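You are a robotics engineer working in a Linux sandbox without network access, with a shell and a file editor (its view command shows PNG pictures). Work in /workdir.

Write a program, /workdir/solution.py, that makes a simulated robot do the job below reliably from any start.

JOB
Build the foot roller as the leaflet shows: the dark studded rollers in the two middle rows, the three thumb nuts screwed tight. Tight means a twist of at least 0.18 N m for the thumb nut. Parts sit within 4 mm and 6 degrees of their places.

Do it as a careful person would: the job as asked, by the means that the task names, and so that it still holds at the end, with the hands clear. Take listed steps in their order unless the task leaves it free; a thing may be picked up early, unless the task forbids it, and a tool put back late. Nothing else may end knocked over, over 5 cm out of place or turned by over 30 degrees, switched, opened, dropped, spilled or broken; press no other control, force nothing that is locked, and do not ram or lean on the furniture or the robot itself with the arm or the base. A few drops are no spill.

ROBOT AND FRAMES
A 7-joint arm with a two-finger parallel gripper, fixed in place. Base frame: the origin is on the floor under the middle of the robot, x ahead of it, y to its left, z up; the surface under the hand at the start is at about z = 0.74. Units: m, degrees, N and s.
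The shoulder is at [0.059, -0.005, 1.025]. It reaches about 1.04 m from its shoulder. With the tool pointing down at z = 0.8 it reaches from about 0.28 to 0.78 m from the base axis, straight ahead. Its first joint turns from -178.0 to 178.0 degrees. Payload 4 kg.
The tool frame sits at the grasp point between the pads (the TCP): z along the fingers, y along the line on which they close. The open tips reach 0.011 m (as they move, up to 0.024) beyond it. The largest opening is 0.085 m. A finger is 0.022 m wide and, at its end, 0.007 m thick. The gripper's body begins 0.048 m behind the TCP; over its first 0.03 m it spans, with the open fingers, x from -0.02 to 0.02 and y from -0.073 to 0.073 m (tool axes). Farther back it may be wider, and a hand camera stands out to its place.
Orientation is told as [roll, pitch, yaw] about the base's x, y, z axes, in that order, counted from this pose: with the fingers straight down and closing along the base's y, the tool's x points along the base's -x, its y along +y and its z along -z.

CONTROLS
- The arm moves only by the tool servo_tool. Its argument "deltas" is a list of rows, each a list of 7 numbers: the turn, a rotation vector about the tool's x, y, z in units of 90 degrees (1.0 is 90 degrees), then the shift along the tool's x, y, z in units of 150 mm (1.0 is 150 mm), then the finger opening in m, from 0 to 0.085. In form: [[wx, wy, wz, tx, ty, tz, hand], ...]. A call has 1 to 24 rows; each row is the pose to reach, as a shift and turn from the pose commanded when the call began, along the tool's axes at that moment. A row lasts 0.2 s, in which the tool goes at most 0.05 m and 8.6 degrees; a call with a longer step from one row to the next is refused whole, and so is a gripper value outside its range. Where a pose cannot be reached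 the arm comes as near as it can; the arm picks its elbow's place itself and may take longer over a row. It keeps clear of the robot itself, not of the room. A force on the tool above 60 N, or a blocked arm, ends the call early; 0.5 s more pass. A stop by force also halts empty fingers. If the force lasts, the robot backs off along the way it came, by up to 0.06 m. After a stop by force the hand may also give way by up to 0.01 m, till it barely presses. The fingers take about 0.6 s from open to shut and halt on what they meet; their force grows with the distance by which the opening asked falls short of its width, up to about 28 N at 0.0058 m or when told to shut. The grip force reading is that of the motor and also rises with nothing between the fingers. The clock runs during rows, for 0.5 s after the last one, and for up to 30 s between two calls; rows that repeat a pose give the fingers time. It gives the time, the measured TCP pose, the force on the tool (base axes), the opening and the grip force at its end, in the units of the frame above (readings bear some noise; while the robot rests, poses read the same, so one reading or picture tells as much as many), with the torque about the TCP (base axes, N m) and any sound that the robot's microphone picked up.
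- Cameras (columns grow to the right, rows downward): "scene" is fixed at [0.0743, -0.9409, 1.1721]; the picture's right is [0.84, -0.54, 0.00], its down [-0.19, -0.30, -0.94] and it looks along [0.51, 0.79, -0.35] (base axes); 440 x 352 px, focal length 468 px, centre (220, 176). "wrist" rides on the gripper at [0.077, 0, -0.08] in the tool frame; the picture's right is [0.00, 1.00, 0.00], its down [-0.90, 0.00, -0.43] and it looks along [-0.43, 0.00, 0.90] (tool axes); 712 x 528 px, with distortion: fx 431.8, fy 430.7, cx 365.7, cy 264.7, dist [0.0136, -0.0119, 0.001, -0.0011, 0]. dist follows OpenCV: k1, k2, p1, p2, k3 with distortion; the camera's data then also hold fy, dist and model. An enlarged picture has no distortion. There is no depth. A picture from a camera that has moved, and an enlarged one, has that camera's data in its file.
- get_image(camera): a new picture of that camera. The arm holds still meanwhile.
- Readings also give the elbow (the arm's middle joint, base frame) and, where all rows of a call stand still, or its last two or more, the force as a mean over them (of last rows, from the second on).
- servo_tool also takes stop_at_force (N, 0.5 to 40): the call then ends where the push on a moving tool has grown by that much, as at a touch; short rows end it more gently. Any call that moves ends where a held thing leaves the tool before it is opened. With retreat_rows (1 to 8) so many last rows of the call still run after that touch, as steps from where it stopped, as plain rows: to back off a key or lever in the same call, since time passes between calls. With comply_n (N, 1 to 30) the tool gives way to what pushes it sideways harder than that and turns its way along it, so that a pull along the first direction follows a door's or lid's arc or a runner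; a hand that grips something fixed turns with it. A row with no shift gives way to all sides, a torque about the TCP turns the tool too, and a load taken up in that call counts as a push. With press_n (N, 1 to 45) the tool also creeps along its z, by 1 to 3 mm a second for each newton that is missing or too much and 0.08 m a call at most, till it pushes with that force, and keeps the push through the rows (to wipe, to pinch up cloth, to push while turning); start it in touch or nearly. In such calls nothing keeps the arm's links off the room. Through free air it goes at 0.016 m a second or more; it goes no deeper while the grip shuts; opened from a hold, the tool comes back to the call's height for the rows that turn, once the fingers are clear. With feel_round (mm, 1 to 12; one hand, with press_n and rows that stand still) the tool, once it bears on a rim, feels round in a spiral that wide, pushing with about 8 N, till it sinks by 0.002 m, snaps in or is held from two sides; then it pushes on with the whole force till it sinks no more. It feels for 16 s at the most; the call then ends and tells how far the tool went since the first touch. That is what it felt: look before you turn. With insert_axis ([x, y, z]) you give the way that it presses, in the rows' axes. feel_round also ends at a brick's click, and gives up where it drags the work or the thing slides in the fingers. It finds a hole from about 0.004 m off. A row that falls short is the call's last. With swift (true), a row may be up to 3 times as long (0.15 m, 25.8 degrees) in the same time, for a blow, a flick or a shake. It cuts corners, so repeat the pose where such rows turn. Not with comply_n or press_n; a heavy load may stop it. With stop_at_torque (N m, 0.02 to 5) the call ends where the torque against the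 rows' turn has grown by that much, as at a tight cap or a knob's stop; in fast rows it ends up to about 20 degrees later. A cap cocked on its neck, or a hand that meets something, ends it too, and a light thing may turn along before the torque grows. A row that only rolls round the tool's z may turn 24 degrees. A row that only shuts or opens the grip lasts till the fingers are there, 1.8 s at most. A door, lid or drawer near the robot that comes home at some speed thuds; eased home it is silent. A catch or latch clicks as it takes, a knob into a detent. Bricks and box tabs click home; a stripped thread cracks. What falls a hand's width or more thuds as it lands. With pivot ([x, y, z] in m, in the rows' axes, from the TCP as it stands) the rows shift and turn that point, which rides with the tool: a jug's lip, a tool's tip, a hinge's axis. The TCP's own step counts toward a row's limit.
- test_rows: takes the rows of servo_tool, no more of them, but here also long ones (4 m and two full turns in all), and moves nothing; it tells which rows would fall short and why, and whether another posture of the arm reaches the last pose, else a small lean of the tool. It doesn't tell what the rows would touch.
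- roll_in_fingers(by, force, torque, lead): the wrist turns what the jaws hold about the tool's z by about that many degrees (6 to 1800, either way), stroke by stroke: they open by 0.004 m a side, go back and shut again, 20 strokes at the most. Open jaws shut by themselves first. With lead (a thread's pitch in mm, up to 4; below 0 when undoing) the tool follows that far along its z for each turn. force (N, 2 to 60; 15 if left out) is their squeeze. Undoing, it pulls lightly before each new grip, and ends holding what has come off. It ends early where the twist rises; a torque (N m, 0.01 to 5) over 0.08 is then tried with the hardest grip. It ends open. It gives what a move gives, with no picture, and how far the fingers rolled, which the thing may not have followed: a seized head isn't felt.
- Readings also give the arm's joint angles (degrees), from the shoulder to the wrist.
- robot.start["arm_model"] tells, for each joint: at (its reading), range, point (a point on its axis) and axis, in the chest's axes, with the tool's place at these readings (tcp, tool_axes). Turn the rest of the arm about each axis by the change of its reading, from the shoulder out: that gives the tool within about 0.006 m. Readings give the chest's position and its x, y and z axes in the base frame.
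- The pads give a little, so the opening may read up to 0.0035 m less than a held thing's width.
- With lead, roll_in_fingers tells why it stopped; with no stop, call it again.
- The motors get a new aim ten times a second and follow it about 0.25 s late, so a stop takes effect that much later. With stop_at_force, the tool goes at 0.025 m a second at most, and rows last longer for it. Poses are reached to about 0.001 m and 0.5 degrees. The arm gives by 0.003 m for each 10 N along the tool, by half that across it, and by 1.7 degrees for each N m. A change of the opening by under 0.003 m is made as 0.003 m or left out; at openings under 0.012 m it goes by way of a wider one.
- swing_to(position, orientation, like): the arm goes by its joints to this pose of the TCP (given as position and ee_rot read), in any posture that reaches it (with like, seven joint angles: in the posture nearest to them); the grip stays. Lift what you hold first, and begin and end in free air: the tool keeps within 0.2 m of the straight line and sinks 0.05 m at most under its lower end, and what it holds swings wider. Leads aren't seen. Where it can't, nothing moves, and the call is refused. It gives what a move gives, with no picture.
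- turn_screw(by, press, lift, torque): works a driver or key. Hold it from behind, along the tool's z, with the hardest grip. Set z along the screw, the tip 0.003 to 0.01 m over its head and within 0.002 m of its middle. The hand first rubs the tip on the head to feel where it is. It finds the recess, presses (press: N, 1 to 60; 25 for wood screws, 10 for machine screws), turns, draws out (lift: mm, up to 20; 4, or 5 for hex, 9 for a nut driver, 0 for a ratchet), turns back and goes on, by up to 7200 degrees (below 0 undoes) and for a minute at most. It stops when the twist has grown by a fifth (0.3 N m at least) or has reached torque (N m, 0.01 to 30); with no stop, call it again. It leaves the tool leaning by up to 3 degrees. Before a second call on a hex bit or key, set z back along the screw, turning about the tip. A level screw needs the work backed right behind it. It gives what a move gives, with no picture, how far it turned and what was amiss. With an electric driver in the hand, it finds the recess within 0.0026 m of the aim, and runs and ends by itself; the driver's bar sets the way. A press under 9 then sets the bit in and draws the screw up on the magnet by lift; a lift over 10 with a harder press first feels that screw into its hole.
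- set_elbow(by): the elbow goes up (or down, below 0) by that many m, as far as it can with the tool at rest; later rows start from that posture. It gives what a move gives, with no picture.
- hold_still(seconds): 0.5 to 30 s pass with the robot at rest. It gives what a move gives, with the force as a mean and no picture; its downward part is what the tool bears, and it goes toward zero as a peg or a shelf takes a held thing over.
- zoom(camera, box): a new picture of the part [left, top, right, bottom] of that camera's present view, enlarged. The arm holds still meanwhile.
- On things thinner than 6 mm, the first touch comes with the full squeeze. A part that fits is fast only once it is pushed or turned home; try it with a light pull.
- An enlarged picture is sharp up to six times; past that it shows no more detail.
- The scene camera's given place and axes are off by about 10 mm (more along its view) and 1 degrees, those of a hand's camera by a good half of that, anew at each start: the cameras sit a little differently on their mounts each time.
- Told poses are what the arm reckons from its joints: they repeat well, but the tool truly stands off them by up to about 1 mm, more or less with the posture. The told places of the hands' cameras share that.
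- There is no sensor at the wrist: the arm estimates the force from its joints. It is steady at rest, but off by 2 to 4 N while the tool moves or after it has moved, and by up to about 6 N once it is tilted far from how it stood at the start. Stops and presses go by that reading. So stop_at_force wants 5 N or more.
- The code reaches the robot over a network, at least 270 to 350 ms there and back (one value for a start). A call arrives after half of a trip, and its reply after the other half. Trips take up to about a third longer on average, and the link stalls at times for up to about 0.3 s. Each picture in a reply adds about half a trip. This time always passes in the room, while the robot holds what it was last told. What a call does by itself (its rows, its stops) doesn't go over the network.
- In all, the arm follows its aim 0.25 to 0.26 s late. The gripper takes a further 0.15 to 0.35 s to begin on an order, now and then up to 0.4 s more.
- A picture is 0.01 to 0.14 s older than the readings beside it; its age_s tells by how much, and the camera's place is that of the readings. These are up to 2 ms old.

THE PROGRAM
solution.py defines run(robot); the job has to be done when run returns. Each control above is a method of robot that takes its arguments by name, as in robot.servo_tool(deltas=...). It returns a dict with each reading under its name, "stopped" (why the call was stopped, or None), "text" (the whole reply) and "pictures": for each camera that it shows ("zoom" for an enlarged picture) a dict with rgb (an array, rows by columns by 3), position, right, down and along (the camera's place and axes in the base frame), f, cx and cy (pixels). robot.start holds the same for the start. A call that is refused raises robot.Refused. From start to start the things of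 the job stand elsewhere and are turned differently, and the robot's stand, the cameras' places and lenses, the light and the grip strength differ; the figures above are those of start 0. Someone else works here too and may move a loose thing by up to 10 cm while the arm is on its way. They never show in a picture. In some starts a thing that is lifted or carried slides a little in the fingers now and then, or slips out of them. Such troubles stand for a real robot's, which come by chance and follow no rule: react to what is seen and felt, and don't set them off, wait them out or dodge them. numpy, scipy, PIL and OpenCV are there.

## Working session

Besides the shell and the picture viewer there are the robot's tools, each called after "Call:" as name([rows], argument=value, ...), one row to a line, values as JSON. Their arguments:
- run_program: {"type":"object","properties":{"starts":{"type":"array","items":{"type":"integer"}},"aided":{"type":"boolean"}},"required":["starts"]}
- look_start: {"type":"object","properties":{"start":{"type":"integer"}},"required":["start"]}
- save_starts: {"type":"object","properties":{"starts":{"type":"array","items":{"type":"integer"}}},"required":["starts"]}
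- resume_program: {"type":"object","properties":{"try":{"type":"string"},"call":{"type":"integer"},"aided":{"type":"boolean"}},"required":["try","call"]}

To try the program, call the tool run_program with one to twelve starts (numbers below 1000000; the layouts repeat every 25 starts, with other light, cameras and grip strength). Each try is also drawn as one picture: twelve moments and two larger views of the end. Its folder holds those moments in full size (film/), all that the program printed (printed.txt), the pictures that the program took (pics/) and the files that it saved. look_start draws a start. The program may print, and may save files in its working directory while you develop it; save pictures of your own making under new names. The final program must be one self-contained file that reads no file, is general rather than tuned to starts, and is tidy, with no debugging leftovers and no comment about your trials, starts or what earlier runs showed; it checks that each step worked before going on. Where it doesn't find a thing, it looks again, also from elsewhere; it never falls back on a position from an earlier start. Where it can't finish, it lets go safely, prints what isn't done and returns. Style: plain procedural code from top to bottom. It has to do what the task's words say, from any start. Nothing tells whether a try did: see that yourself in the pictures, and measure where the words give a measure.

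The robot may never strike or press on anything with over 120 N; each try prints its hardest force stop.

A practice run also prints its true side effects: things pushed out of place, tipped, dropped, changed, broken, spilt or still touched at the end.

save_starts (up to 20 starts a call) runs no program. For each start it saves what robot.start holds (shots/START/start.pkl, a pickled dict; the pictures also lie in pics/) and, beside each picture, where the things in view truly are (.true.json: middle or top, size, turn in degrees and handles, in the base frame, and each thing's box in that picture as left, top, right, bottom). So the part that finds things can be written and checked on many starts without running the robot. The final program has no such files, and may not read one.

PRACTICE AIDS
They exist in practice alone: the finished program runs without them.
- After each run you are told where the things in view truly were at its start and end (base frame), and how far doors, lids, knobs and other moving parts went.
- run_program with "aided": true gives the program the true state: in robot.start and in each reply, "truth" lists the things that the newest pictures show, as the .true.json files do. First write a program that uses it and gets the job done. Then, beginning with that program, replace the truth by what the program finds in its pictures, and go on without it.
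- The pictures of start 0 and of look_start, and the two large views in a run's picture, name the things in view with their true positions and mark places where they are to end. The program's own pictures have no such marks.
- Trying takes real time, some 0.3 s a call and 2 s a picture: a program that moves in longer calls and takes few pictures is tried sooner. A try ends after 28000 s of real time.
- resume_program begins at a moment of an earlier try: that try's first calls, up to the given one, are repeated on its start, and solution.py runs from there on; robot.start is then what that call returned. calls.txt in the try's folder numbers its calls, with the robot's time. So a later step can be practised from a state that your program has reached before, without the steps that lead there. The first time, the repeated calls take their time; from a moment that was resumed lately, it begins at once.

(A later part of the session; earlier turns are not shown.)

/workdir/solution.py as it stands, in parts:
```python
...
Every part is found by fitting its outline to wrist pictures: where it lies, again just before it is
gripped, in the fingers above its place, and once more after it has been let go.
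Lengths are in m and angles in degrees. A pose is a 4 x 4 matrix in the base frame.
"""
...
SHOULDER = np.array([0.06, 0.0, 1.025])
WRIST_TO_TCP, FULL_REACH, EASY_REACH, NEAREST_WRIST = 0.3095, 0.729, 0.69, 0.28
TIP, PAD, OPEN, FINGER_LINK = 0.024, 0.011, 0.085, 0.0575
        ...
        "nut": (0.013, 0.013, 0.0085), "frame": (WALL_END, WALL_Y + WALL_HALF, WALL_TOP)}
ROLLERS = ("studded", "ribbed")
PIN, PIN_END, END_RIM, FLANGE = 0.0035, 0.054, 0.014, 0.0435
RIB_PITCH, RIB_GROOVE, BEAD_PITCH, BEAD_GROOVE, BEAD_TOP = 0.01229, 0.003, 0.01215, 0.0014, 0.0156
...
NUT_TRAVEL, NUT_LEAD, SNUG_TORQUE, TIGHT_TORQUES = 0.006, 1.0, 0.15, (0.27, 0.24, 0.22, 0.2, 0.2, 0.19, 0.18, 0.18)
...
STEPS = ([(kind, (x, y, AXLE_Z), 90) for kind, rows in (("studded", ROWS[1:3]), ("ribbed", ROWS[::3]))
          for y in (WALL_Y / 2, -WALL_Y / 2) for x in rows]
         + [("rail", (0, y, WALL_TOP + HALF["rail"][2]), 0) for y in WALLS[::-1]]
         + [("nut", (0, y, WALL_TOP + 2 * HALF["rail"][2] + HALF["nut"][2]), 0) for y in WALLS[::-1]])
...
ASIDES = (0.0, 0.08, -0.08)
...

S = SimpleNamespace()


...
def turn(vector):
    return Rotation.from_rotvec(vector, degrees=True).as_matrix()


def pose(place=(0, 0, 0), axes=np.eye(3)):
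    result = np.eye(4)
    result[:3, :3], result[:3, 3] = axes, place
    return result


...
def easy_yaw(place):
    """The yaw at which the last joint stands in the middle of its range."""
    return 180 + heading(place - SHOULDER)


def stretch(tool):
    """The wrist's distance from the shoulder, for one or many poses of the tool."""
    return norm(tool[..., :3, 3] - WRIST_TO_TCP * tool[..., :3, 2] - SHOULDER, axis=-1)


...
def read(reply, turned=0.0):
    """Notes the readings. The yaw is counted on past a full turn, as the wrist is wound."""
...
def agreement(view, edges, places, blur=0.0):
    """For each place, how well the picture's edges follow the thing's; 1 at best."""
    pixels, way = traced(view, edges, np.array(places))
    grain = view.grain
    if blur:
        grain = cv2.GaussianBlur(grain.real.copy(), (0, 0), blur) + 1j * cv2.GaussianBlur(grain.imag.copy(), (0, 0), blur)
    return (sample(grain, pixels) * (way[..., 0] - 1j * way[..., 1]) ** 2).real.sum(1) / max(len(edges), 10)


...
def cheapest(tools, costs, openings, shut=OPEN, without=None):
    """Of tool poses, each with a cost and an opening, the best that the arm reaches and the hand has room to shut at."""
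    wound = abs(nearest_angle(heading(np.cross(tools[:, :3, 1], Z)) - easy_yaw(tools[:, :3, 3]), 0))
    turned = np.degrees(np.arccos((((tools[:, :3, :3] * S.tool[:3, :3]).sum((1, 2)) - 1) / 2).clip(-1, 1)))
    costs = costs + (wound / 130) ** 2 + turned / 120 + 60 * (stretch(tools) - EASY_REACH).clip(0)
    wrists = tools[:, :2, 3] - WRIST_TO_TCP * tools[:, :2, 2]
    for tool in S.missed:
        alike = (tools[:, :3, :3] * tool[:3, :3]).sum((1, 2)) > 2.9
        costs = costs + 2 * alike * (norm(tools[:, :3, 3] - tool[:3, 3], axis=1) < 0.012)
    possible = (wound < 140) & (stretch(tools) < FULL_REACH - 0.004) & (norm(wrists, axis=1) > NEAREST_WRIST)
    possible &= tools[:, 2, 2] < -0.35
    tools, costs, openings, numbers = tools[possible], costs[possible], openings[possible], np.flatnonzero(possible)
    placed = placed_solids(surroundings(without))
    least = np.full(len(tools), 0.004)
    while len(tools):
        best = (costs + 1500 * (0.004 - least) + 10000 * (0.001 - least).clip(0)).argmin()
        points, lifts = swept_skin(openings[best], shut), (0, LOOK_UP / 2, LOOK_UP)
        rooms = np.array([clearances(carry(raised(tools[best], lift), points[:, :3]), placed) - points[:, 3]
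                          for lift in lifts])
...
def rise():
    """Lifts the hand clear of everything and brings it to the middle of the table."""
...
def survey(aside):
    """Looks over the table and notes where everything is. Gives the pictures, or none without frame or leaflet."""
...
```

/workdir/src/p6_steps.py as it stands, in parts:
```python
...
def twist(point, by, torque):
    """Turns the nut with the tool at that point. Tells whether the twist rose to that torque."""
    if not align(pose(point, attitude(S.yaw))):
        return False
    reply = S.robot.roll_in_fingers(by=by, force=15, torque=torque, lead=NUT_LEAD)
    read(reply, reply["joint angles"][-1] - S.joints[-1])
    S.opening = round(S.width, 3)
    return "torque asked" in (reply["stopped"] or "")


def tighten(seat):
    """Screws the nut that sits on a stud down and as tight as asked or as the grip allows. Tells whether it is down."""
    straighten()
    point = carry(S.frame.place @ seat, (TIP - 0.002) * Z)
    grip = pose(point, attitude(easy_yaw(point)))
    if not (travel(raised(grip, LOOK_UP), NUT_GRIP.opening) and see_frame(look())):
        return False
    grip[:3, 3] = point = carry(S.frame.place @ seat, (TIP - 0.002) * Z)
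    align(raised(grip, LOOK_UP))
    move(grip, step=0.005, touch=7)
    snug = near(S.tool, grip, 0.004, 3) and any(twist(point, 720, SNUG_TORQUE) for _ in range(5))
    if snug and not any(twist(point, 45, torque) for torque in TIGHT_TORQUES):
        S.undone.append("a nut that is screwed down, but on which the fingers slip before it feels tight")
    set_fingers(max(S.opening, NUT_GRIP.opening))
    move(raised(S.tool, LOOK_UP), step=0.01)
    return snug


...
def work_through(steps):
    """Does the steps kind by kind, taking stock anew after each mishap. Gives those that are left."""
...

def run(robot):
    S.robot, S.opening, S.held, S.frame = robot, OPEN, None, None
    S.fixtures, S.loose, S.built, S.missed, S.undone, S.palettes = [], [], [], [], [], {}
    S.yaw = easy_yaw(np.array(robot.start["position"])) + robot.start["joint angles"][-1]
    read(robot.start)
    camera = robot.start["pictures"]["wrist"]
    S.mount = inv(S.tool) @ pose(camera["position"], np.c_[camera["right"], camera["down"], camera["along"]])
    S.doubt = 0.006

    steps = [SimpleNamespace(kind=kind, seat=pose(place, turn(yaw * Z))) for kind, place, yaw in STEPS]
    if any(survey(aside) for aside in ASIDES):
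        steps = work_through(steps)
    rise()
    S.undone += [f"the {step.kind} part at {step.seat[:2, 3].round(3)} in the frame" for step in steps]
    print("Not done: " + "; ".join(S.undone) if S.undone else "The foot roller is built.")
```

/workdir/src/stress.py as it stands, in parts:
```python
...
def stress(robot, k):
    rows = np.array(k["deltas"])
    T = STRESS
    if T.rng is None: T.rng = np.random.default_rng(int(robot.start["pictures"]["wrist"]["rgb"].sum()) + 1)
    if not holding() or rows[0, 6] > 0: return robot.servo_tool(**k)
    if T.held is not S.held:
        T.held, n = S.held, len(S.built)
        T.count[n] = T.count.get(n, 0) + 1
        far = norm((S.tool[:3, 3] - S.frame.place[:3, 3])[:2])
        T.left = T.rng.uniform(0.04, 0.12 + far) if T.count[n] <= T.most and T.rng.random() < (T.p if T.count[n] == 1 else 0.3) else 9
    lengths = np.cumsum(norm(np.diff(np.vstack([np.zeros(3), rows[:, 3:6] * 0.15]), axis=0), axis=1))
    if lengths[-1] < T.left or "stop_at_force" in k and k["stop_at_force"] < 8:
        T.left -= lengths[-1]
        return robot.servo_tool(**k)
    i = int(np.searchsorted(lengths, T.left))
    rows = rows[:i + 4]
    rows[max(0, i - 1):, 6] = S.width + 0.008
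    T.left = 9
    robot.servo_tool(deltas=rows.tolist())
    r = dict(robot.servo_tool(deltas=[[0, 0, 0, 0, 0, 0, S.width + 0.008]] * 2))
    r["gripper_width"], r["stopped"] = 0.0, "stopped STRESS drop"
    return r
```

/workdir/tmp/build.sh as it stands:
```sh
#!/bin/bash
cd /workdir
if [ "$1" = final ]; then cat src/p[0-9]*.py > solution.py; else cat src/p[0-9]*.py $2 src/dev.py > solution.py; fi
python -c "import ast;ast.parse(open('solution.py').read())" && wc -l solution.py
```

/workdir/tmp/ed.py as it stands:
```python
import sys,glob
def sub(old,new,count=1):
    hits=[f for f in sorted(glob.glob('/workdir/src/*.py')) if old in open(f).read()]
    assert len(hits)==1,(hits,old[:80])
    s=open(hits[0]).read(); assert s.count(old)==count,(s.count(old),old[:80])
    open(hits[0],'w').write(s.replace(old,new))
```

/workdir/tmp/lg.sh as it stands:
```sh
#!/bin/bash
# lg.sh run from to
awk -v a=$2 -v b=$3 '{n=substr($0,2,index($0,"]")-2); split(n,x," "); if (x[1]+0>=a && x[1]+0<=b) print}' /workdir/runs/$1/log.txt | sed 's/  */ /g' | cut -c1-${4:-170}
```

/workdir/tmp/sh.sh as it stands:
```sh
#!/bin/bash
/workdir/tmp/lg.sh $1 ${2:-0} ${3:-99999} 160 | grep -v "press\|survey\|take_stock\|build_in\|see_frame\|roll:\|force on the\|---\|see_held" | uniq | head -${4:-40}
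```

Call:
resume_program(try="022_start33", call=827, aided=true)

```text
start 33: the program ran to its end; ended at 2838 s after 334 calls; force stops 0; side effects: none; picture: runs/034_start33/film.png
truly, at the start (base frame, m): foot roller frame middle [0.64, -0.1, 0.774], turned -90.0 degrees; ribbed roller middle [0.552, 0.254, 0.762], turned -90.0 degrees; ribbed roller middle [0.614, 0.126, 0.762], turned -90.0 degrees; studded roller middle [0.552, 0.126, 0.762], turned -90.0 degrees; studded roller middle [0.676, 0.254, 0.762], turned -90.0 degrees; studded roller middle [0.676, 0.126, 0.762], turned -90.0 degrees; studded roller middle [0.738, 0.126, 0.762], turned -90.0 degrees; ribbed roller middle [0.614, 0.254, 0.762], turned -90.0 degrees; ribbed roller middle [0.738, 0.254, 0.762], turned -90.0 degrees; cover rail middle [0.645, -0.3, 0.762], turned -90.0 degrees; cover rail middle [0.645, -0.352, 0.762], turned -90.0 degrees; cover rail middle [0.645, -0.404, 0.762], turned -90.0 degrees; thumb nut middle [0.386, -0.241, 0.748], turned 74.0 degrees; thumb nut middle [0.726, -0.489, 0.754], turned -26.0 degrees; thumb nut middle [0.76, -0.573, 0.748], turned -67.0 degrees; roller tray middle [0.645, 0.19, 0.748], turned -90.0 degrees
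truly, at the end (base frame, m): foot roller frame middle [0.64, -0.101, 0.774], turned -90.0 degrees; ribbed roller middle [0.563, -0.16, 0.773], turned -90.0 degrees; ribbed roller middle [0.563, -0.041, 0.773], turned -90.0 degrees; studded roller middle [0.615, -0.161, 0.773], turned -90.0 degrees; studded roller middle [0.666, -0.16, 0.773], turned -90.0 degrees; studded roller middle [0.615, -0.042, 0.773], turned -90.0 degrees; studded roller middle [0.666, -0.043, 0.773], turned -90.0 degrees; ribbed roller middle [0.718, -0.16, 0.773], turned -90.0 degrees; ribbed roller middle [0.719, -0.042, 0.773], turned -90.0 degrees; cover rail middle [0.641, 0.017, 0.789], turned -90.0 degrees; cover rail middle [0.641, -0.101, 0.789], turned -90.0 degrees; cover rail middle [0.64, -0.219, 0.789], turned -90.0 degrees; thumb nut middle [0.64, 0.017, 0.807], turned 46.0 degrees; thumb nut middle [0.64, -0.101, 0.807], turned -135.0 degrees; thumb nut middle [0.64, -0.22, 0.807], turned -87.0 degrees; foot roller leaflet middle [0.878, -0.1, 0.873], turned -90.0 degrees
left: [] []
notes: pick@53 pick@100 pick@153 | pics 50 calls 334 cpu 58
```

```bash
cd /workdir; tmp/sh.sh 034_start33 0 9999 30
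```

```text
[ 37 1866] examine None v10 at [ 654. -240.] -> nut[ 659.4 -243.6 748.9] ax[ 1. 2. -100.] zz-1.00 m0.59/0.50 err [0.4 0.4 0.9] (tilt 180 yaw 103.0) cpu8
[ 42 1887] see_again True v11 [ 659.1 -244.4 749.2] err [ 0.1 -0.4 1.2] (tilt 180 yaw 103.0) tool [ 658.5 -246.3 800.5] y-90 l9 j[-21. 62. 14. 50. -22. 73. 126.
[ 53 1906] pick False w 0.0252 [ 659.2 -246.8 800.2] y-90 l9 firm False 
[ 59 1922] put_aside None [ 429.8 -252.4 802.5] y-117 l8 
[ 97 1994] examine None v21 at [ 430. -247.] -> nut[ 430. -249.3 747.9] ax[ -0. 1. -100.] zz-1.00 m0.59/0.56 err [-0. -0.3 -0.1] (tilt 180 yaw 77.0) cpu9
[100 2010] travel False [ 423. -244. 798.9] y141 l43 at [ 424.2 -245.5 849.7] y141 l43 
[100 2010] pick False w 0.0364 [ 424.2 -245.5 849.7] y141 l43 firm False 
[100 2010] put_aside None [ 424.2 -245.5 849.7] y141 l43 
[137 2086] examine None v31 at [ 430. -247.] -> nut[ 430.3 -249.1 747.9] ax[ 0. 1. -100.] zz-1.00 m0.59/0.55 err [ 0.3 -0.1 -0.1] (tilt 180 yaw 77.0) cpu9
[142 2105] see_again True v32 [ 429.8 -249. 748.5] err [-0.2 -0. 0.5] (tilt 180 yaw 77.0) tool [ 425.5 -241.9 798.9] y120 l44 j[ -7. 42. 8. 142. -39. -42. -10.]
[153 2122] pick False w 0.0252 [ 426. -242.4 800.2] y123 l41 firm False 
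[159 2139] put_aside None [ 430.2 -272. 795.4] y90 l46 
[197 2214] examine None v42 at [ 430. -254.] -> nut[ 431.4 -251.9 753.1] ax[ 1. 100. -1.] zz-0.01 m0.46/0.45 err [0.4 0.1 0.1] (tilt 90 yaw -1.0) cpu8
[203 2236] see_again True v43 [ 431.3 -251.4 753.9] err [0.3 0.6 0.9] (tilt 90 yaw -1.0) tool [ 431.9 -235.9 798.7] y-91 l25 j[ 1. 38. 25. 118. 24. 21. 84.] 
[226 2274] insert True [ 624.4 -106.4 829.2] y-158 l66 j[-77. 85. -67. 120. -1. -20. 90.] off [-0.7 -0. 0.7] 
[262 2525] tighten True 
[264 2526] sits_right True [ 0.2 -0.5 1.1 -0.2 0.1 -0. ] m 0.68 err [0.8 0.6 0.4] (tilt 0 yaw -135.0) 
[269 2537] see_again True v47 [ 760.5 -573.1 749.2] err [ 0.5 -0.1 1.2] (tilt 0 yaw -67.0) tool [ 753.2 -566.4 799.5] y147 l44 j[-42. 72. -4. 44. -6. 21. 15.] 
[291 2575] insert True [ 632.9 -214.7 835.2] y147 l44 j[ -6. 41. 12. 116. -20. -19. 1.] off [-0.2 -0.5 0.8] 
[329 2828] tighten True 
[331 2829] sits_right True [-0. -1.1 1.1 -0.1 0.2 -0. ] m 0.66 err [0.7 0.8 0.5] (tilt 0 yaw -87.0) 
```

```bash
cd /workdir; tmp/lg.sh 034_start33 97 101 220; grep -h -B1 "travel False" runs/018*/log.txt runs/02[23]*/log.txt runs/03*/log.txt | grep "STOP" | grep -v "STRESS\|held thing" | sed 's/  */ /g' | cut -c1-150 | head; awk 'length>120 {print FILENAME": "FNR": "length}' src/p[0-9]*.py; python -m pyflakes --version 2>/dev/null
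```

```text
[ 97 1994] examine None v21 at [ 430. -247.] -> nut[ 430. -249.3 747.9] ax[ -0. 1. -100.] zz-1.00 m0.59/0.56 err [-0. -0.3 -0.1] (tilt 180 yaw 77.0) cpu9
[ 97 1994] take_stock None missing [0, 0, 0, 0] cpu11
[ 97 1994] --- nut [ 0. 0. 67.5]
[100 2010] travel False [ 423. -244. 798.9] y141 l43 at [ 424.2 -245.5 849.7] y141 l43 
[100 2010] pick False w 0.0364 [ 424.2 -245.5 849.7] y141 l43 firm False 
[100 2010] build_in None 
[100 2010] put_aside None [ 424.2 -245.5 849.7] y141 l43 
src/p3_see.py: 85: 122
src/p4_room.py: 121: 121
```

```bash
cd /workdir; cat > tmp/e.py <<'E'
exec(open('/workdir/tmp/ed.py').read())
sub("WRIST_TO_TCP, FULL_REACH, EASY_REACH, NEAREST_WRIST = 0.3095, 0.729, 0.69, 0.28",
    "WRIST_TO_TCP, FULL_REACH, EASY_REACH, FOLDED_REACH, NEAREST_WRIST = 0.3095, 0.729, 0.69, 0.25, 0.28")
sub("    possible &= tools[:, 2, 2] < -0.35","    possible &= (stretch(tools) > FOLDED_REACH) & (tools[:, 2, 2] < -0.35)")
sub("""        grain = cv2.GaussianBlur(grain.real.copy(), (0, 0), blur) + 1j * cv2.GaussianBlur(grain.imag.copy(), (0, 0), blur)
""","""        real, imaginary = [cv2.GaussianBlur(part.copy(), (0, 0), blur) for part in (grain.real, grain.imag)]
        grain = real + 1j * imaginary
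""")
sub('''"""Of tool poses, each with a cost and an opening, the best that the arm reaches and the hand has room to shut at."""''',
    '''"""Of tool poses, each with a cost and an opening, the best one in reach at which the hand has room to shut."""''')
sub('''gripped, in the fingers above its place, and once more after it has been let go.
''','''gripped, in the fingers above its place, and once more after it has been let go. After any mishap the
table is looked over anew; a part that lies awkwardly is freed, set down on a clear spot and taken again.
''')
sub('''S = SimpleNamespace()
''','''# What is known while the job goes on; run() tells what it holds.
S = SimpleNamespace()
''')
sub('''ROLLERS = ("studded", "ribbed")
''','''NAMES = {"studded": "studded roller", "ribbed": "ribbed roller", "rail": "cover rail", "nut": "thumb nut"}
ROLLERS = ("studded", "ribbed")
''')
sub('''    reply = S.robot.roll_in_fingers(by=by, force=15, torque=torque, lead=NUT_LEAD)
''','''    try:
        reply = S.robot.roll_in_fingers(by=by, force=15, torque=torque, lead=NUT_LEAD)
    except S.robot.Refused:
        return False
''')
sub('''S.undone.append("a nut that is screwed down, but on which the fingers slip before it feels tight")''',
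    '''S.undone.append("a thumb nut is screwed down, but the fingers slip on it before it feels tight")''')
s=open('src/p6_steps.py').read()
a=s.index('def run(robot):')
s=s[:a]+'''def run(robot):
    S.robot, S.opening, S.held = robot, OPEN, None
    S.yaw = easy_yaw(np.array(robot.start["position"])) + robot.start["joint angles"][-1]
    read(robot.start)

    # How the camera sits on the hand, by how much that may be off, and the rollers' colours once they are seen.
    camera = robot.start["pictures"]["wrist"]
    S.mount = inv(S.tool) @ pose(camera["position"], np.c_[camera["right"], camera["down"], camera["along"]])
    S.doubt, S.palettes = 0.006, {}

    # The frame, the leaflet and trays, the loose parts, the steps done, the grasps that failed, and what is amiss.
    S.frame, S.fixtures, S.loose, S.built, S.missed, S.undone = None, [], [], [], [], []

    steps = [SimpleNamespace(kind=kind, seat=pose(place, turn(yaw * Z))) for kind, place, yaw in STEPS]
    if any(survey(aside) for aside in ASIDES):
        steps = work_through(steps)
    else:
        S.undone.append("the frame and its leaflet were not found")
    rise()
    for kind, name in NAMES.items():
        if count := sum(step.kind == kind for step in steps):
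            S.undone.append(f"{count} x {name} not in place")
    print("Not done: " + "; ".join(S.undone) + "." if S.undone else "The foot roller is built.")
'''
open('src/p6_steps.py','w').write(s)
E
python tmp/e.py; tmp/build.sh final; awk 'length>120 {print FNR": "length}' solution.py; python - <<'E'
import ast,re,collections
src=open('/workdir/solution.py').read(); t=ast.parse(src)
loads=collections.Counter(n.id for n in ast.walk(t) if isinstance(n,ast.Name) and isinstance(n.ctx,ast.Load))
for n in t.body:
    names=[]
    if isinstance(n,ast.Assign): names=[x.id for tg in n.targets for x in ast.walk(tg) if isinstance(x,ast.Name)]
    if isinstance(n,ast.FunctionDef): names=[n.name]
    if isinstance(n,(ast.Import,ast.ImportFrom)): names=[(a.asname or a.name) for a in n.names]
    for x in names:
        if not loads[x]: print('unused',x)
for f in [n for n in t.body if isinstance(n,ast.FunctionDef)]:
    st={x.id for x in ast.walk(f) if isinstance(x,ast.Name) and isinstance(x.ctx,ast.Store)}|{a.arg for a in f.args.args}
    ld={x.id for x in ast.walk(f) if isinstance(x,ast.Name) and isinstance(x.ctx,ast.Load)}
    if st-ld-{'_'}: print(f.name,st-ld-{'_'})
E
grep -n -B3 "^# -----" solution.py | grep -v "^--$" | awk 'NR%4==2' | cut -c1-40
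```

```text
1540 solution.py
unused run
89-
153-
227-
442-    return np.vstack(edges)
674-    return [pose(grid[peak] - top * 
931-    return cheapest(tools, sideways_
1238-    admit(moved)
```

```bash
cd /workdir; for f in src/p3_see.py src/p4_room.py src/p5_find.py src/p6_steps.py; do sed -i '1i\\' $f; done; sed -e 's/T.left = T.rng.uniform(0.04, 0.12 + far) if T.count\[n\] <= T.most and T.rng.random() < (T.p if T.count\[n\] == 1 else 0.3) else 9/T.left = max(0.04, far + T.rng.uniform(-0.12, 0.2)) if T.count[n] == 1 and T.rng.random() < {"nut": 0.8, "rail": 0.5}.get(S.held.kind, 0.12) else 9/' src/stress.py > src/stress3.py; diff src/stress.py src/stress3.py | wc -l; tmp/build.sh dev src/stress3.py
```

```text
4
1657 solution.py
```

Call:
run_program(starts=[40,41,42,43,44,45,46,47], aided=true)

```text
start 40: the program ran to its end; ended at 2136 s after 810 calls; force stops 0; side effects: none; picture: runs/035_start40/film.png
truly, at the start (base frame, m): foot roller frame middle [0.64, -0.15, 0.774], turned -90.0 degrees; ribbed roller middle [0.552, 0.204, 0.762], turned -90.0 degrees; ribbed roller middle [0.614, 0.076, 0.762], turned -90.0 degrees; studded roller middle [0.552, 0.076, 0.762], turned -90.0 degrees; studded roller middle [0.676, 0.204, 0.762], turned -90.0 degrees; studded roller middle [0.676, 0.076, 0.762], turned -90.0 degrees; studded roller middle [0.738, 0.076, 0.762], turned -90.0 degrees; ribbed roller middle [0.614, 0.204, 0.762], turned -90.0 degrees; ribbed roller middle [0.738, 0.204, 0.762], turned -90.0 degrees; cover rail middle [0.645, -0.35, 0.762], turned -90.0 degrees; cover rail middle [0.645, -0.402, 0.762], turned -90.0 degrees; cover rail middle [0.645, -0.454, 0.762], turned -90.0 degrees; thumb nut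 middle [0.395, -0.259, 0.748], turned 44.0 degrees; thumb nut middle [0.833, -0.537, 0.748], turned -177.0 degrees; thumb nut middle [0.832, -0.39, 0.748], turned -89.0 degrees
truly, at the end (base frame, m): foot roller frame middle [0.64, -0.15, 0.774], turned -90.0 degrees; ribbed roller middle [0.562, -0.209, 0.773], turned -90.0 degrees; ribbed roller middle [0.562, -0.092, 0.773], turned -90.0 degrees; studded roller middle [0.614, -0.092, 0.773], turned -90.0 degrees; studded roller middle [0.667, -0.211, 0.773], turned -90.0 degrees; studded roller middle [0.667, -0.092, 0.773], turned -90.0 degrees; studded roller middle [0.614, -0.21, 0.773], turned -90.0 degrees; ribbed roller middle [0.718, -0.21, 0.773], turned -90.0 degrees; ribbed roller middle [0.719, -0.091, 0.773], turned -90.0 degrees; cover rail middle [0.64, -0.031, 0.789], turned -90.0 degrees; cover rail middle [0.641, -0.15, 0.789], turned -90.0 degrees; cover rail middle [0.64, -0.269, 0.789], turned -90.0 degrees; thumb nut middle [0.64, -0.032, 0.807], turned 21.0 degrees; thumb nut middle [0.64, -0.269, 0.807], turned 152.0 degrees; thumb nut middle [0.64, -0.15, 0.807], turned -14.0 degrees; foot roller leaflet middle [0.878, -0.15, 0.873], turned -90.0 degrees
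The foot roller is built.
notes: pick@311 travel@400 insert@400 travel@584 insert@584 pick@640 travel@641 | pics 101 calls 807 cpu 153

start 41: the program ran to its end; ended at 5219 s after 2257 calls; force stops 0; side effects: none; picture: runs/035_start41/film.png
truly, at the start (base frame, m): foot roller frame middle [0.635, -0.046, 0.774], turned -92.0 degrees; ribbed roller middle [0.552, 0.304, 0.762], turned -90.0 degrees; ribbed roller middle [0.614, 0.176, 0.762], turned -90.0 degrees; studded roller middle [0.552, 0.176, 0.762], turned -90.0 degrees; studded roller middle [0.676, 0.304, 0.762], turned -90.0 degrees; studded roller middle [0.676, 0.176, 0.762], turned -90.0 degrees; studded roller middle [0.738, 0.176, 0.762], turned -90.0 degrees; ribbed roller middle [0.614, 0.304, 0.762], turned -90.0 degrees; ribbed roller middle [0.738, 0.304, 0.762], turned -90.0 degrees; cover rail middle [0.645, -0.25, 0.762], turned -90.0 degrees; cover rail middle [0.645, -0.302, 0.762], turned -90.0 degrees; cover rail middle [0.645, -0.354, 0.762], turned -90.0 degrees; thumb nut middle [0.495, -0.459, 0.748], turned 105.0 degrees; thumb nut middle [0.668, -0.446, 0.754], turned 26.0 degrees; thumb nut middle [0.75, -0.452, 0.754], turned 57.0 degrees; roller tray middle [0.645, 0.24, 0.748], turned -90.0 degrees
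truly, at the end (base frame, m): foot roller frame middle [0.632, -0.046, 0.774], turned -92.0 degrees; ribbed roller middle [0.553, -0.102, 0.773], turned -92.0 degrees; ribbed roller middle [0.556, 0.016, 0.773], turned -92.0 degrees; studded roller middle [0.608, 0.014, 0.773], turned -92.0 degrees; studded roller middle [0.657, -0.106, 0.773], turned -92.0 degrees; studded roller middle [0.661, 0.012, 0.773], turned -92.0 degrees; studded roller middle [0.604, -0.104, 0.773], turned -92.0 degrees; ribbed roller middle [0.709, -0.107, 0.773], turned -92.0 degrees; ribbed roller middle [0.713, 0.011, 0.773], turned -92.0 degrees; cover rail middle [0.637, 0.072, 0.789], turned -92.0 degrees; cover rail middle [0.629, -0.164, 0.789], turned 88.0 degrees; cover rail middle [0.633, -0.045, 0.789], turned -92.0 degrees; thumb nut middle [0.632, -0.046, 0.807], turned 82.0 degrees; thumb nut middle [0.637, 0.073, 0.807], turned -43.0 degrees; thumb nut middle [0.628, -0.164, 0.807], turned -153.0 degrees; foot roller leaflet middle [0.881, -0.051, 0.873], turned -89.0 degrees
The foot roller is built.
notes: travel@60 insert@60 travel@407 insert@407 plan_grasp@446 plan_grasp@478 pick@543 pick@604 pick@671 pick@727 pick@785 pick@831 pick@933 travel@1023 insert@1023 pick@1083 pick@1145 pick@1192 insert@1297 pick@1355 pick@1477 insert@1599 insert@1730 pick@1783 insert@1908 pick@1968 pick@2091 pick@2146 tra | pics 385 calls 2253 cpu 664

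start 42: the program ran to its end; ended at 3078 s after 1355 calls; force stops 0; side effects: none; picture: runs/035_start42/film.png
truly, at the start (base frame, m): foot roller frame middle [0.64, -0.05, 0.774], turned -90.0 degrees; ribbed roller middle [0.552, 0.304, 0.762], turned -90.0 degrees; ribbed roller middle [0.614, 0.176, 0.762], turned -90.0 degrees; studded roller middle [0.552, 0.176, 0.762], turned -90.0 degrees; studded roller middle [0.676, 0.304, 0.762], turned -90.0 degrees; studded roller middle [0.676, 0.176, 0.762], turned -90.0 degrees; studded roller middle [0.738, 0.176, 0.762], turned -90.0 degrees; ribbed roller middle [0.614, 0.304, 0.762], turned -90.0 degrees; ribbed roller middle [0.738, 0.304, 0.762], turned -90.0 degrees; cover rail middle [0.481, -0.211, 0.75], turned -9.0 degrees; cover rail middle [0.645, -0.302, 0.762], turned -90.0 degrees; cover rail middle [0.645, -0.354, 0.762], turned -90.0 degrees; thumb nut middle [0.472, -0.361, 0.748], turned -11.0 degrees; thumb nut middle [0.625, -0.246, 0.754], turned -147.0 degrees; thumb nut middle [0.835, -0.335, 0.748], turned -124.0 degrees; roller tray middle [0.645, 0.24, 0.748], turned -90.0 degrees
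truly, at the end (base frame, m): foot roller frame middle [0.64, -0.05, 0.774], turned -90.0 degrees; ribbed roller middle [0.561, -0.109, 0.773], turned -90.0 degrees; ribbed roller middle [0.562, 0.009, 0.773], turned -90.0 degrees; studded roller middle [0.613, 0.009, 0.773], turned -90.0 degrees; studded roller middle [0.665, -0.11, 0.773], turned -90.0 degrees; studded roller middle [0.666, 0.008, 0.773], turned -90.0 degrees; studded roller middle [0.614, -0.109, 0.773], turned -90.0 degrees; ribbed roller middle [0.718, -0.108, 0.773], turned -90.0 degrees; ribbed roller middle [0.718, 0.009, 0.773], turned -90.0 degrees; cover rail middle [0.64, 0.068, 0.789], turned -90.0 degrees; cover rail middle [0.64, -0.05, 0.789], turned -90.0 degrees; cover rail middle [0.64, -0.168, 0.789], turned -90.0 degrees; thumb nut middle [0.64, -0.05, 0.807], turned -34.0 degrees; thumb nut middle [0.64, 0.068, 0.807], turned -154.0 degrees; thumb nut middle [0.69, -0.108, 0.767], turned -85.0 degrees; foot roller leaflet middle [0.877, -0.05, 0.873], turned -90.0 degrees
Not done: 1 x thumb nut not in place.
notes: travel@405 insert@405 travel@539 insert@539 plan_grasp@581 plan_grasp@646 pick@709 pick@752 pick@795 pick@896 pick@952 pick@1005 plan_grasp@1091 plan_grasp@1154 pick@1212 pick@1255 pick@1310 | pics 225 calls 1353 cpu 265

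start 43: the program ran to its end; ended at 2107 s after 797 calls; force stops 0; side effects: none; picture: runs/035_start43/film.png
truly, at the start (base frame, m): foot roller frame middle [0.629, -0.099, 0.774], turned -89.0 degrees; ribbed roller middle [0.552, 0.254, 0.762], turned -90.0 degrees; ribbed roller middle [0.614, 0.126, 0.762], turned -90.0 degrees; studded roller middle [0.552, 0.126, 0.762], turned -90.0 degrees; studded roller middle [0.676, 0.254, 0.762], turned -90.0 degrees; studded roller middle [0.676, 0.126, 0.762], turned -90.0 degrees; studded roller middle [0.738, 0.126, 0.762], turned -90.0 degrees; ribbed roller middle [0.614, 0.254, 0.762], turned -90.0 degrees; ribbed roller middle [0.738, 0.254, 0.762], turned -90.0 degrees; cover rail middle [0.645, -0.3, 0.762], turned -90.0 degrees; cover rail middle [0.645, -0.352, 0.762], turned -90.0 degrees; cover rail middle [0.645, -0.404, 0.762], turned -90.0 degrees; thumb nut middle [0.414, -0.239, 0.748], turned 146.0 degrees; thumb nut middle [0.428, -0.397, 0.748], turned 77.0 degrees; thumb nut middle [0.738, -0.603, 0.748], turned -47.0 degrees
truly, at the end (base frame, m): foot roller frame middle [0.629, -0.099, 0.774], turned -89.0 degrees; ribbed roller middle [0.552, -0.161, 0.773], turned -89.0 degrees; ribbed roller middle [0.549, -0.042, 0.773], turned -89.0 degrees; studded roller middle [0.602, -0.041, 0.773], turned -88.0 degrees; studded roller middle [0.657, -0.158, 0.773], turned -88.0 degrees; studded roller middle [0.654, -0.04, 0.773], turned -88.0 degrees; studded roller middle [0.604, -0.159, 0.773], turned -88.0 degrees; ribbed roller middle [0.709, -0.156, 0.773], turned -89.0 degrees; ribbed roller middle [0.705, -0.037, 0.773], turned -89.0 degrees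; cover rail middle [0.626, 0.019, 0.789], turned -89.0 degrees; cover rail middle [0.629, -0.099, 0.789], turned -89.0 degrees; cover rail middle [0.632, -0.217, 0.789], turned -88.0 degrees; thumb nut middle [0.626, 0.019, 0.807], turned 128.0 degrees; thumb nut middle [0.629, -0.099, 0.807], turned 96.0 degrees; thumb nut middle [0.631, -0.218, 0.807], turned -64.0 degrees; foot roller leaflet middle [0.877, -0.1, 0.873], turned -90.0 degrees
The foot roller is built.
notes: travel@323 insert@323 travel@410 insert@410 travel@531 insert@531 | pics 91 calls 794 cpu 129

start 44: the program ran to its end; ended at 2151 s after 851 calls; force stops 0; side effects: none; picture: runs/035_start44/film.png
truly, at the start (base frame, m): foot roller frame middle [0.632, -0.106, 0.774], turned -89.0 degrees; ribbed roller middle [0.552, 0.254, 0.762], turned -90.0 degrees; ribbed roller middle [0.614, 0.126, 0.762], turned -90.0 degrees; studded roller middle [0.552, 0.126, 0.762], turned -90.0 degrees; studded roller middle [0.676, 0.254, 0.762], turned -90.0 degrees; studded roller middle [0.676, 0.126, 0.762], turned -90.0 degrees; studded roller middle [0.738, 0.126, 0.762], turned -90.0 degrees; ribbed roller middle [0.614, 0.254, 0.762], turned -90.0 degrees; ribbed roller middle [0.738, 0.254, 0.762], turned -90.0 degrees; cover rail middle [0.645, -0.3, 0.762], turned -90.0 degrees; cover rail middle [0.645, -0.352, 0.762], turned -90.0 degrees; cover rail middle [0.645, -0.404, 0.762], turned -90.0 degrees; thumb nut middle [0.44, -0.513, 0.748], turned 177.0 degrees; thumb nut middle [0.855, -0.557, 0.748], turned -83.0 degrees; thumb nut middle [0.842, -0.364, 0.748], turned 122.0 degrees; cover rail tray middle [0.645, -0.39, 0.748], turned -90.0 degrees
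truly, at the end (base frame, m): foot roller frame middle [0.633, -0.106, 0.774], turned -89.0 degrees; ribbed roller middle [0.556, -0.167, 0.773], turned -89.0 degrees; ribbed roller middle [0.554, -0.048, 0.773], turned -89.0 degrees; studded roller middle [0.606, -0.047, 0.773], turned -89.0 degrees; studded roller middle [0.661, -0.165, 0.773], turned -89.0 degrees; studded roller middle [0.657, -0.046, 0.773], turned -89.0 degrees; studded roller middle [0.608, -0.165, 0.773], turned -89.0 degrees; ribbed roller middle [0.713, -0.164, 0.773], turned -89.0 degrees; ribbed roller middle [0.71, -0.046, 0.773], turned -89.0 degrees; cover rail middle [0.631, 0.013, 0.789], turned -89.0 degrees; cover rail middle [0.633, -0.105, 0.789], turned -89.0 degrees; cover rail middle [0.636, -0.224, 0.789], turned -89.0 degrees; thumb nut middle [0.633, -0.106, 0.807], turned 157.0 degrees; thumb nut middle [0.635, -0.224, 0.807], turned -51.0 degrees; thumb nut middle [0.63, 0.013, 0.807], turned 88.0 degrees; foot roller leaflet middle [0.878, -0.1, 0.873], turned -90.0 degrees
The foot roller is built.
notes: calibrate@38 travel@350 insert@350 travel@506 insert@506 travel@681 insert@681 pick@736 | pics 113 calls 848 cpu 137

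start 45: the program ran to its end; ended at 2924 s after 1186 calls; force stops 0; side effects: none; picture: runs/035_start45/film.png
truly, at the start (base frame, m): foot roller frame middle [0.643, -0.013, 0.774], turned -92.0 degrees; ribbed roller middle [0.562, 0.352, 0.762], turned -90.0 degrees; ribbed roller middle [0.625, 0.224, 0.762], turned -90.0 degrees; studded roller middle [0.562, 0.224, 0.762], turned -90.0 degrees; studded roller middle [0.687, 0.352, 0.762], turned -90.0 degrees; studded roller middle [0.687, 0.224, 0.762], turned -90.0 degrees; studded roller middle [0.749, 0.224, 0.762], turned -90.0 degrees; ribbed roller middle [0.625, 0.352, 0.762], turned -90.0 degrees; ribbed roller middle [0.749, 0.352, 0.762], turned -90.0 degrees; cover rail middle [0.655, -0.202, 0.762], turned -90.0 degrees; cover rail middle [0.655, -0.254, 0.762], turned -90.0 degrees; cover rail middle [0.655, -0.306, 0.762], turned -90.0 degrees; thumb nut middle [0.486, -0.053, 0.748], turned 96.0 degrees; thumb nut middle [0.697, -0.351, 0.754], turned -33.0 degrees; thumb nut middle [0.771, -0.402, 0.754], turned -81.0 degrees; roller tray middle [0.655, 0.288, 0.748], turned -90.0 degrees
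truly, at the end (base frame, m): foot roller frame middle [0.643, -0.012, 0.774], turned -92.0 degrees; ribbed roller middle [0.563, -0.07, 0.773], turned -92.0 degrees; ribbed roller middle [0.567, 0.048, 0.773], turned -92.0 degrees; studded roller middle [0.618, 0.048, 0.773], turned -92.0 degrees; studded roller middle [0.668, -0.073, 0.773], turned -92.0 degrees; studded roller middle [0.672, 0.045, 0.773], turned -92.0 degrees; studded roller middle [0.616, -0.071, 0.773], turned -91.0 degrees; ribbed roller middle [0.72, -0.074, 0.773], turned -92.0 degrees; ribbed roller middle [0.723, 0.044, 0.773], turned -92.0 degrees; cover rail middle [0.647, 0.106, 0.789], turned 88.0 degrees; cover rail middle [0.644, -0.012, 0.789], turned -92.0 degrees; cover rail middle [0.639, -0.13, 0.789], turned -92.0 degrees; thumb nut middle [0.64, -0.131, 0.807], turned -80.0 degrees; thumb nut middle [0.647, 0.106, 0.807], turned -54.0 degrees; thumb nut middle [0.643, -0.012, 0.807], turned -103.0 degrees; cover rail tray middle [0.654, -0.292, 0.748], turned -90.0 degrees
The foot roller is built.
notes: travel@317 insert@317 insert@376 pick@431 travel@526 insert@526 travel@646 insert@646 plan_grasp@688 plan_grasp@751 plan_grasp@918 pick@1006 pick@1065 | pics 166 calls 1183 cpu 253

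start 46: the program ran to its end; ended at 2469 s after 1000 calls; force stops 0; side effects: none; picture: runs/035_start46/film.png
truly, at the start (base frame, m): foot roller frame middle [0.633, -0.2, 0.774], turned -89.0 degrees; ribbed roller middle [0.552, 0.154, 0.762], turned -90.0 degrees; ribbed roller middle [0.614, 0.026, 0.762], turned -90.0 degrees; studded roller middle [0.552, 0.026, 0.762], turned -90.0 degrees; studded roller middle [0.676, 0.154, 0.762], turned -90.0 degrees; studded roller middle [0.676, 0.026, 0.762], turned -90.0 degrees; studded roller middle [0.738, 0.026, 0.762], turned -90.0 degrees; ribbed roller middle [0.614, 0.154, 0.762], turned -90.0 degrees; ribbed roller middle [0.738, 0.154, 0.762], turned -90.0 degrees; cover rail middle [0.645, -0.4, 0.762], turned -90.0 degrees; cover rail middle [0.645, -0.452, 0.762], turned -90.0 degrees; cover rail middle [0.645, -0.504, 0.762], turned -90.0 degrees; thumb nut middle [0.462, -0.5, 0.748], turned -109.0 degrees; thumb nut middle [0.493, -0.395, 0.748], turned -133.0 degrees; thumb nut middle [0.864, -0.569, 0.748], turned -95.0 degrees; roller tray middle [0.645, 0.09, 0.748], turned -90.0 degrees
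truly, at the end (base frame, m): foot roller frame middle [0.633, -0.199, 0.774], turned -89.0 degrees; ribbed roller middle [0.556, -0.26, 0.773], turned -90.0 degrees; ribbed roller middle [0.554, -0.141, 0.773], turned -89.0 degrees; studded roller middle [0.607, -0.14, 0.773], turned -89.0 degrees; studded roller middle [0.66, -0.258, 0.773], turned -89.0 degrees; studded roller middle [0.659, -0.14, 0.773], turned -89.0 degrees; studded roller middle [0.608, -0.258, 0.773], turned -89.0 degrees; ribbed roller middle [0.712, -0.257, 0.773], turned 91.0 degrees; ribbed roller middle [0.711, -0.14, 0.773], turned -89.0 degrees; cover rail middle [0.631, -0.081, 0.789], turned -89.0 degrees; cover rail middle [0.634, -0.199, 0.789], turned -89.0 degrees; cover rail middle [0.634, -0.317, 0.789], turned -89.0 degrees; thumb nut middle [0.633, -0.199, 0.807], turned -128.0 degrees; thumb nut middle [0.632, -0.081, 0.807], turned 136.0 degrees; thumb nut middle [0.634, -0.318, 0.807], turned -170.0 degrees; roller tray middle [0.645, 0.09, 0.748], turned -90.0 degrees
The foot roller is built.
notes: travel@115 insert@115 travel@206 insert@206 travel@295 insert@295 travel@447 insert@447 travel@648 insert@648 pick@704 travel@898 insert@898 | pics 135 calls 997 cpu 185

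start 47: the program ran to its end; ended at 2870 s after 1169 calls; force stops 0; side effects: none; picture: runs/035_start47/film.png
truly, at the start (base frame, m): foot roller frame middle [0.625, -0.103, 0.774], turned -94.0 degrees; ribbed roller middle [0.552, 0.254, 0.762], turned -90.0 degrees; ribbed roller middle [0.614, 0.126, 0.762], turned -90.0 degrees; studded roller middle [0.552, 0.126, 0.762], turned -90.0 degrees; studded roller middle [0.676, 0.254, 0.762], turned -90.0 degrees; studded roller middle [0.676, 0.126, 0.762], turned -90.0 degrees; studded roller middle [0.738, 0.126, 0.762], turned -90.0 degrees; ribbed roller middle [0.614, 0.254, 0.762], turned -90.0 degrees; ribbed roller middle [0.738, 0.254, 0.762], turned -90.0 degrees; cover rail middle [0.645, -0.3, 0.762], turned -90.0 degrees; cover rail middle [0.645, -0.352, 0.762], turned -90.0 degrees; cover rail middle [0.645, -0.404, 0.762], turned -90.0 degrees; thumb nut middle [0.471, -0.313, 0.748], turned -103.0 degrees; thumb nut middle [0.845, -0.382, 0.748], turned 131.0 degrees; thumb nut middle [0.931, -0.372, 0.748], turned -48.0 degrees; roller tray middle [0.645, 0.19, 0.748], turned -90.0 degrees
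truly, at the end (base frame, m): foot roller frame middle [0.625, -0.102, 0.774], turned -94.0 degrees; ribbed roller middle [0.544, -0.156, 0.773], turned -94.0 degrees; ribbed roller middle [0.552, -0.038, 0.773], turned -94.0 degrees; studded roller middle [0.603, -0.042, 0.773], turned -94.0 degrees; studded roller middle [0.647, -0.164, 0.773], turned -94.0 degrees; studded roller middle [0.656, -0.046, 0.773], turned -94.0 degrees; studded roller middle [0.596, -0.16, 0.773], turned -94.0 degrees; ribbed roller middle [0.7, -0.167, 0.773], turned -94.0 degrees; ribbed roller middle [0.708, -0.05, 0.773], turned -95.0 degrees; cover rail middle [0.634, 0.015, 0.789], turned 86.0 degrees; cover rail middle [0.625, -0.102, 0.789], turned -94.0 degrees; cover rail middle [0.617, -0.22, 0.789], turned -94.0 degrees; thumb nut middle [0.634, 0.016, 0.807], turned -130.0 degrees; thumb nut middle [0.625, -0.102, 0.807], turned 42.0 degrees; thumb nut middle [0.617, -0.221, 0.807], turned 153.0 degrees; foot roller leaflet middle [0.879, -0.101, 0.873], turned -90.0 degrees
The foot roller is built.
notes: travel@156 insert@156 travel@336 insert@336 travel@425 insert@425 travel@544 insert@544 travel@661 insert@661 pick@723 pick@781 pick@836 pick@890 pick@1002 travel@1060 insert@1060 | pics 180 calls 1163 cpu 280
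```

```bash
cd /workdir; tmp/lg.sh 035_start42 640 1353 175 | grep "examine\|pick\|drag \|plan_drag\|see_again\|held thing\|travel False" | cut -c1-150 | head -48
```

```text
[646 1590] plan_drag [693. -92.9 808.2] y90 l0 way [ -0.1 -16.6 0. ] 
[666 1633] drag None [ 693.8 -115.7 842.4] y90 l0 
[704 1706] examine None v86 at [ 689. -114.] -> nut[ 694.6 -113. 764.8] ax[-100. 0. 4.] zz0.04 m0.31/0.28 err [ 4.6 -1. -2.2] (tilt 90 yaw -90.0) cpu9
[709 1723] see_again False v87 [ 694.6 -113. 764.8] err [ 4.6 -1. -2.2] (tilt 90 yaw -90.0) tool [ 682.4 -112.8 826.3] y180 l45 j[ 4. 46. 28. 113. -13
[709 1723] pick False w 0.0323 [ 682.4 -112.8 826.3] y180 l45 firm False 
[747 1795] examine None v97 at [ 696. -114.] -> nut[ 690.1 -113. 766.6] ax[100. 1. 7.] zz0.07 m0.49/0.44 err [ 0.1 -1. -0.4] (tilt 90 yaw -90.0) cpu9
[752 1813] see_again False v98 [ 690.1 -113. 766.6] err [ 0.1 -1. -0.4] (tilt 90 yaw -90.0) tool [ 683. -113.3 827.3] y180 l45 j[ 4. 46. 28. 113. -131
[752 1813] pick False w 0.0323 [ 683. -113.3 827.3] y180 l45 firm False 
[790 1886] examine None v108 at [ 689. -114.] -> nut[ 694.6 -112.9 765.4] ax[-100. -1. 4.] zz0.04 m0.35/0.32 err [ 4.6 -0.9 -1.6] (tilt 90 yaw -90.0) 
[795 1903] see_again False v109 [ 694.6 -112.9 765.4] err [ 4.6 -0.9 -1.6] (tilt 90 yaw -90.0) tool [ 682.7 -113. 826.4] y180 l45 j[ 5. 46. 31. 113. -
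[795 1903] pick False w 0.0315 [ 682.7 -113. 826.4] y180 l45 firm False 
[833 1974] examine None v119 at [ 696. -114.] -> nut[ 690.2 -113. 767. ] ax[100. 1. 8.] zz0.08 m0.50/0.45 err [ 0.2 -1. -0. ] (tilt 90 yaw -90.0) cpu9
[833 1974] plan_drag [ 690.9 -114.9 808. ] y90 l0 way [ 0. 5. -0.] 
[843 2008] drag None [ 690.9 -104.5 842.4] y90 l0 
[881 2082] examine None v129 at [ 689. -107.] -> nut[ 690.6 -104.7 766.7] ax[100. -0. 8.] zz0.08 m0.52/0.47 err [ 0.6 -0.7 -0.3] (tilt 90 yaw -90.0) c
[886 2099] see_again True v130 [ 690.8 -104.6 767.2] err [ 0.8 -0.6 0.2] (tilt 90 yaw -90.0) tool [ 683.3 -105.1 827. ] y180 l45 j[ 8. 47. 32. 113. -1
[896 2115] pick False w 0.0319 [ 678.1 -103.4 815.4] y-179 l45 firm False 
[934 2188] examine None v140 at [ 696. -107.] -> nut[ 690.3 -104.5 766.6] ax[100. -0. 9.] zz0.09 m0.52/0.47 err [ 0.3 -0.5 -0.4] (tilt 90 yaw -90.0) c
[942 2212] see_again True v141 [ 690.6 -104.5 767. ] err [ 0.6 -0.5 0. ] (tilt 90 yaw -90.0) tool [ 682.9 -104.1 826.6] y-180 l45 j[-38. 50. -34. 112.
[952 2228] pick False w 0.0323 [ 679.5 -102.3 819.3] y-179 l45 firm False 
[990 2299] examine None v151 at [ 689. -107.] -> nut[ 690.1 -104.6 766.9] ax[100. -1. 7.] zz0.07 m0.52/0.46 err [ 0.1 -0.6 -0.1] (tilt 90 yaw -90.0) c
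[995 2318] see_again True v152 [ 690.9 -104.7 767.3] err [ 0.9 -0.7 0.3] (tilt 90 yaw -90.0) tool [ 683.1 -104.5 827.1] y180 l45 j[ 7. 46. 32. 113. -1
[1005 2333] pick False w 0.0323 [ 678.2 -103.8 818.9] y-179 l45 firm False 
[1043 2407] examine None v162 at [ 689. -107.] -> nut[ 694.3 -104.6 765.2] ax[-100. -0. 6.] zz0.06 m0.31/0.29 err [ 4.3 -0.6 -1.8] (tilt 90 yaw -90.0)
[1043 2407] plan_drag [ 693.3 -102.7 806.2] y90 l0 way [-0. -5. 0.] 
[1053 2441] drag None [ 693. -112.6 842.4] y90 l0 
[1091 2516] examine None v172 at [ 689. -128.] -> nut[ 690.3 -132.9 766.5] ax[100. 1. 7.] zz0.07 m0.51/0.45 err [ 0.3 -0.9 -0.5] (tilt 90 yaw 90.0) cp
[1091 2516] plan_drag [ 691.1 -134.7 807.5] y90 l0 way [ 0.1 19.6 -0. ] 
[1116 2578] drag None [ 691. -110.3 842.6] y90 l0 
[1154 2650] examine None v182 at [ 696. -121.] -> nut[ 691.7 -124.6 766.8] ax[100. 2. 7.] zz0.07 m0.50/0.46 err [ 0.7 -0.6 -0.2] (tilt 90 yaw 91.0) cp
[1154 2650] plan_drag [ 692.5 -126.4 807.8] y90 l0 way [ 0. 12.3 -0. ] 
[1169 2694] drag None [ 692.1 -108.4 842.4] y90 l0 
[1207 2767] examine None v192 at [ 689. -107.] -> nut[ 692.2 -108.1 766.3] ax[100. -0. 7.] zz0.07 m0.50/0.45 err [ 0.2 -1.1 -0.7] (tilt 90 yaw -90.0) 
[1212 2785] see_again False v193 [ 692.2 -108.1 766.3] err [ 0.2 -1.1 -0.7] (tilt 90 yaw -90.0) tool [ 682.3 -108.2 826.9] y180 l45 j[ 7. 47. 32. 114.
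[1212 2785] pick False w 0.0315 [ 682.3 -108.2 826.9] y180 l45 firm False 
[1250 2857] examine None v203 at [ 689. -107.] -> nut[ 692.3 -108.2 766.3] ax[100. -0. 8.] zz0.08 m0.51/0.46 err [ 0.3 -1.2 -0.7] (tilt 90 yaw -90.0) 
[1255 2875] see_again False v204 [ 692.3 -108.2 766.3] err [ 0.3 -1.2 -0.7] (tilt 90 yaw -90.0) tool [ 682.9 -108.3 826.6] y-180 l45 j[ 7. 47. 32. 113
[1255 2875] pick False w 0.0319 [ 682.9 -108.3 826.6] y-180 l45 firm False 
[1293 2947] examine None v214 at [ 689. -107.] -> nut[ 692.3 -108.2 766. ] ax[100. 0. 9.] zz0.09 m0.50/0.45 err [ 0.3 -1.2 -1. ] (tilt 90 yaw -90.0) c
[1298 2965] see_again True v215 [ 692.8 -108.3 766.4] err [ 0.8 -1.3 -0.6] (tilt 90 yaw -90.0) tool [ 683.2 -108.2 827.1] y180 l46 j[ 4. 46. 29. 114. 
[1310 2984] STOP servo_tool in row 6: the held thing left the [0.68, -0.1077, 0.8096] [-1.2, 0.2, -0.1] 0.0
[1310 2984] pick False w 0.0 [ 680. -107.7 809.6] y-179 l45 firm False 
[1350 3061] examine None v225 at [ 696. -107.] -> nut[ 689.8 -108.5 766.3] ax[100. 5. 6.] zz0.06 m0.46/0.41 err [-0.2 -0.5 -0.7] (tilt 90 yaw -85.0) c
```

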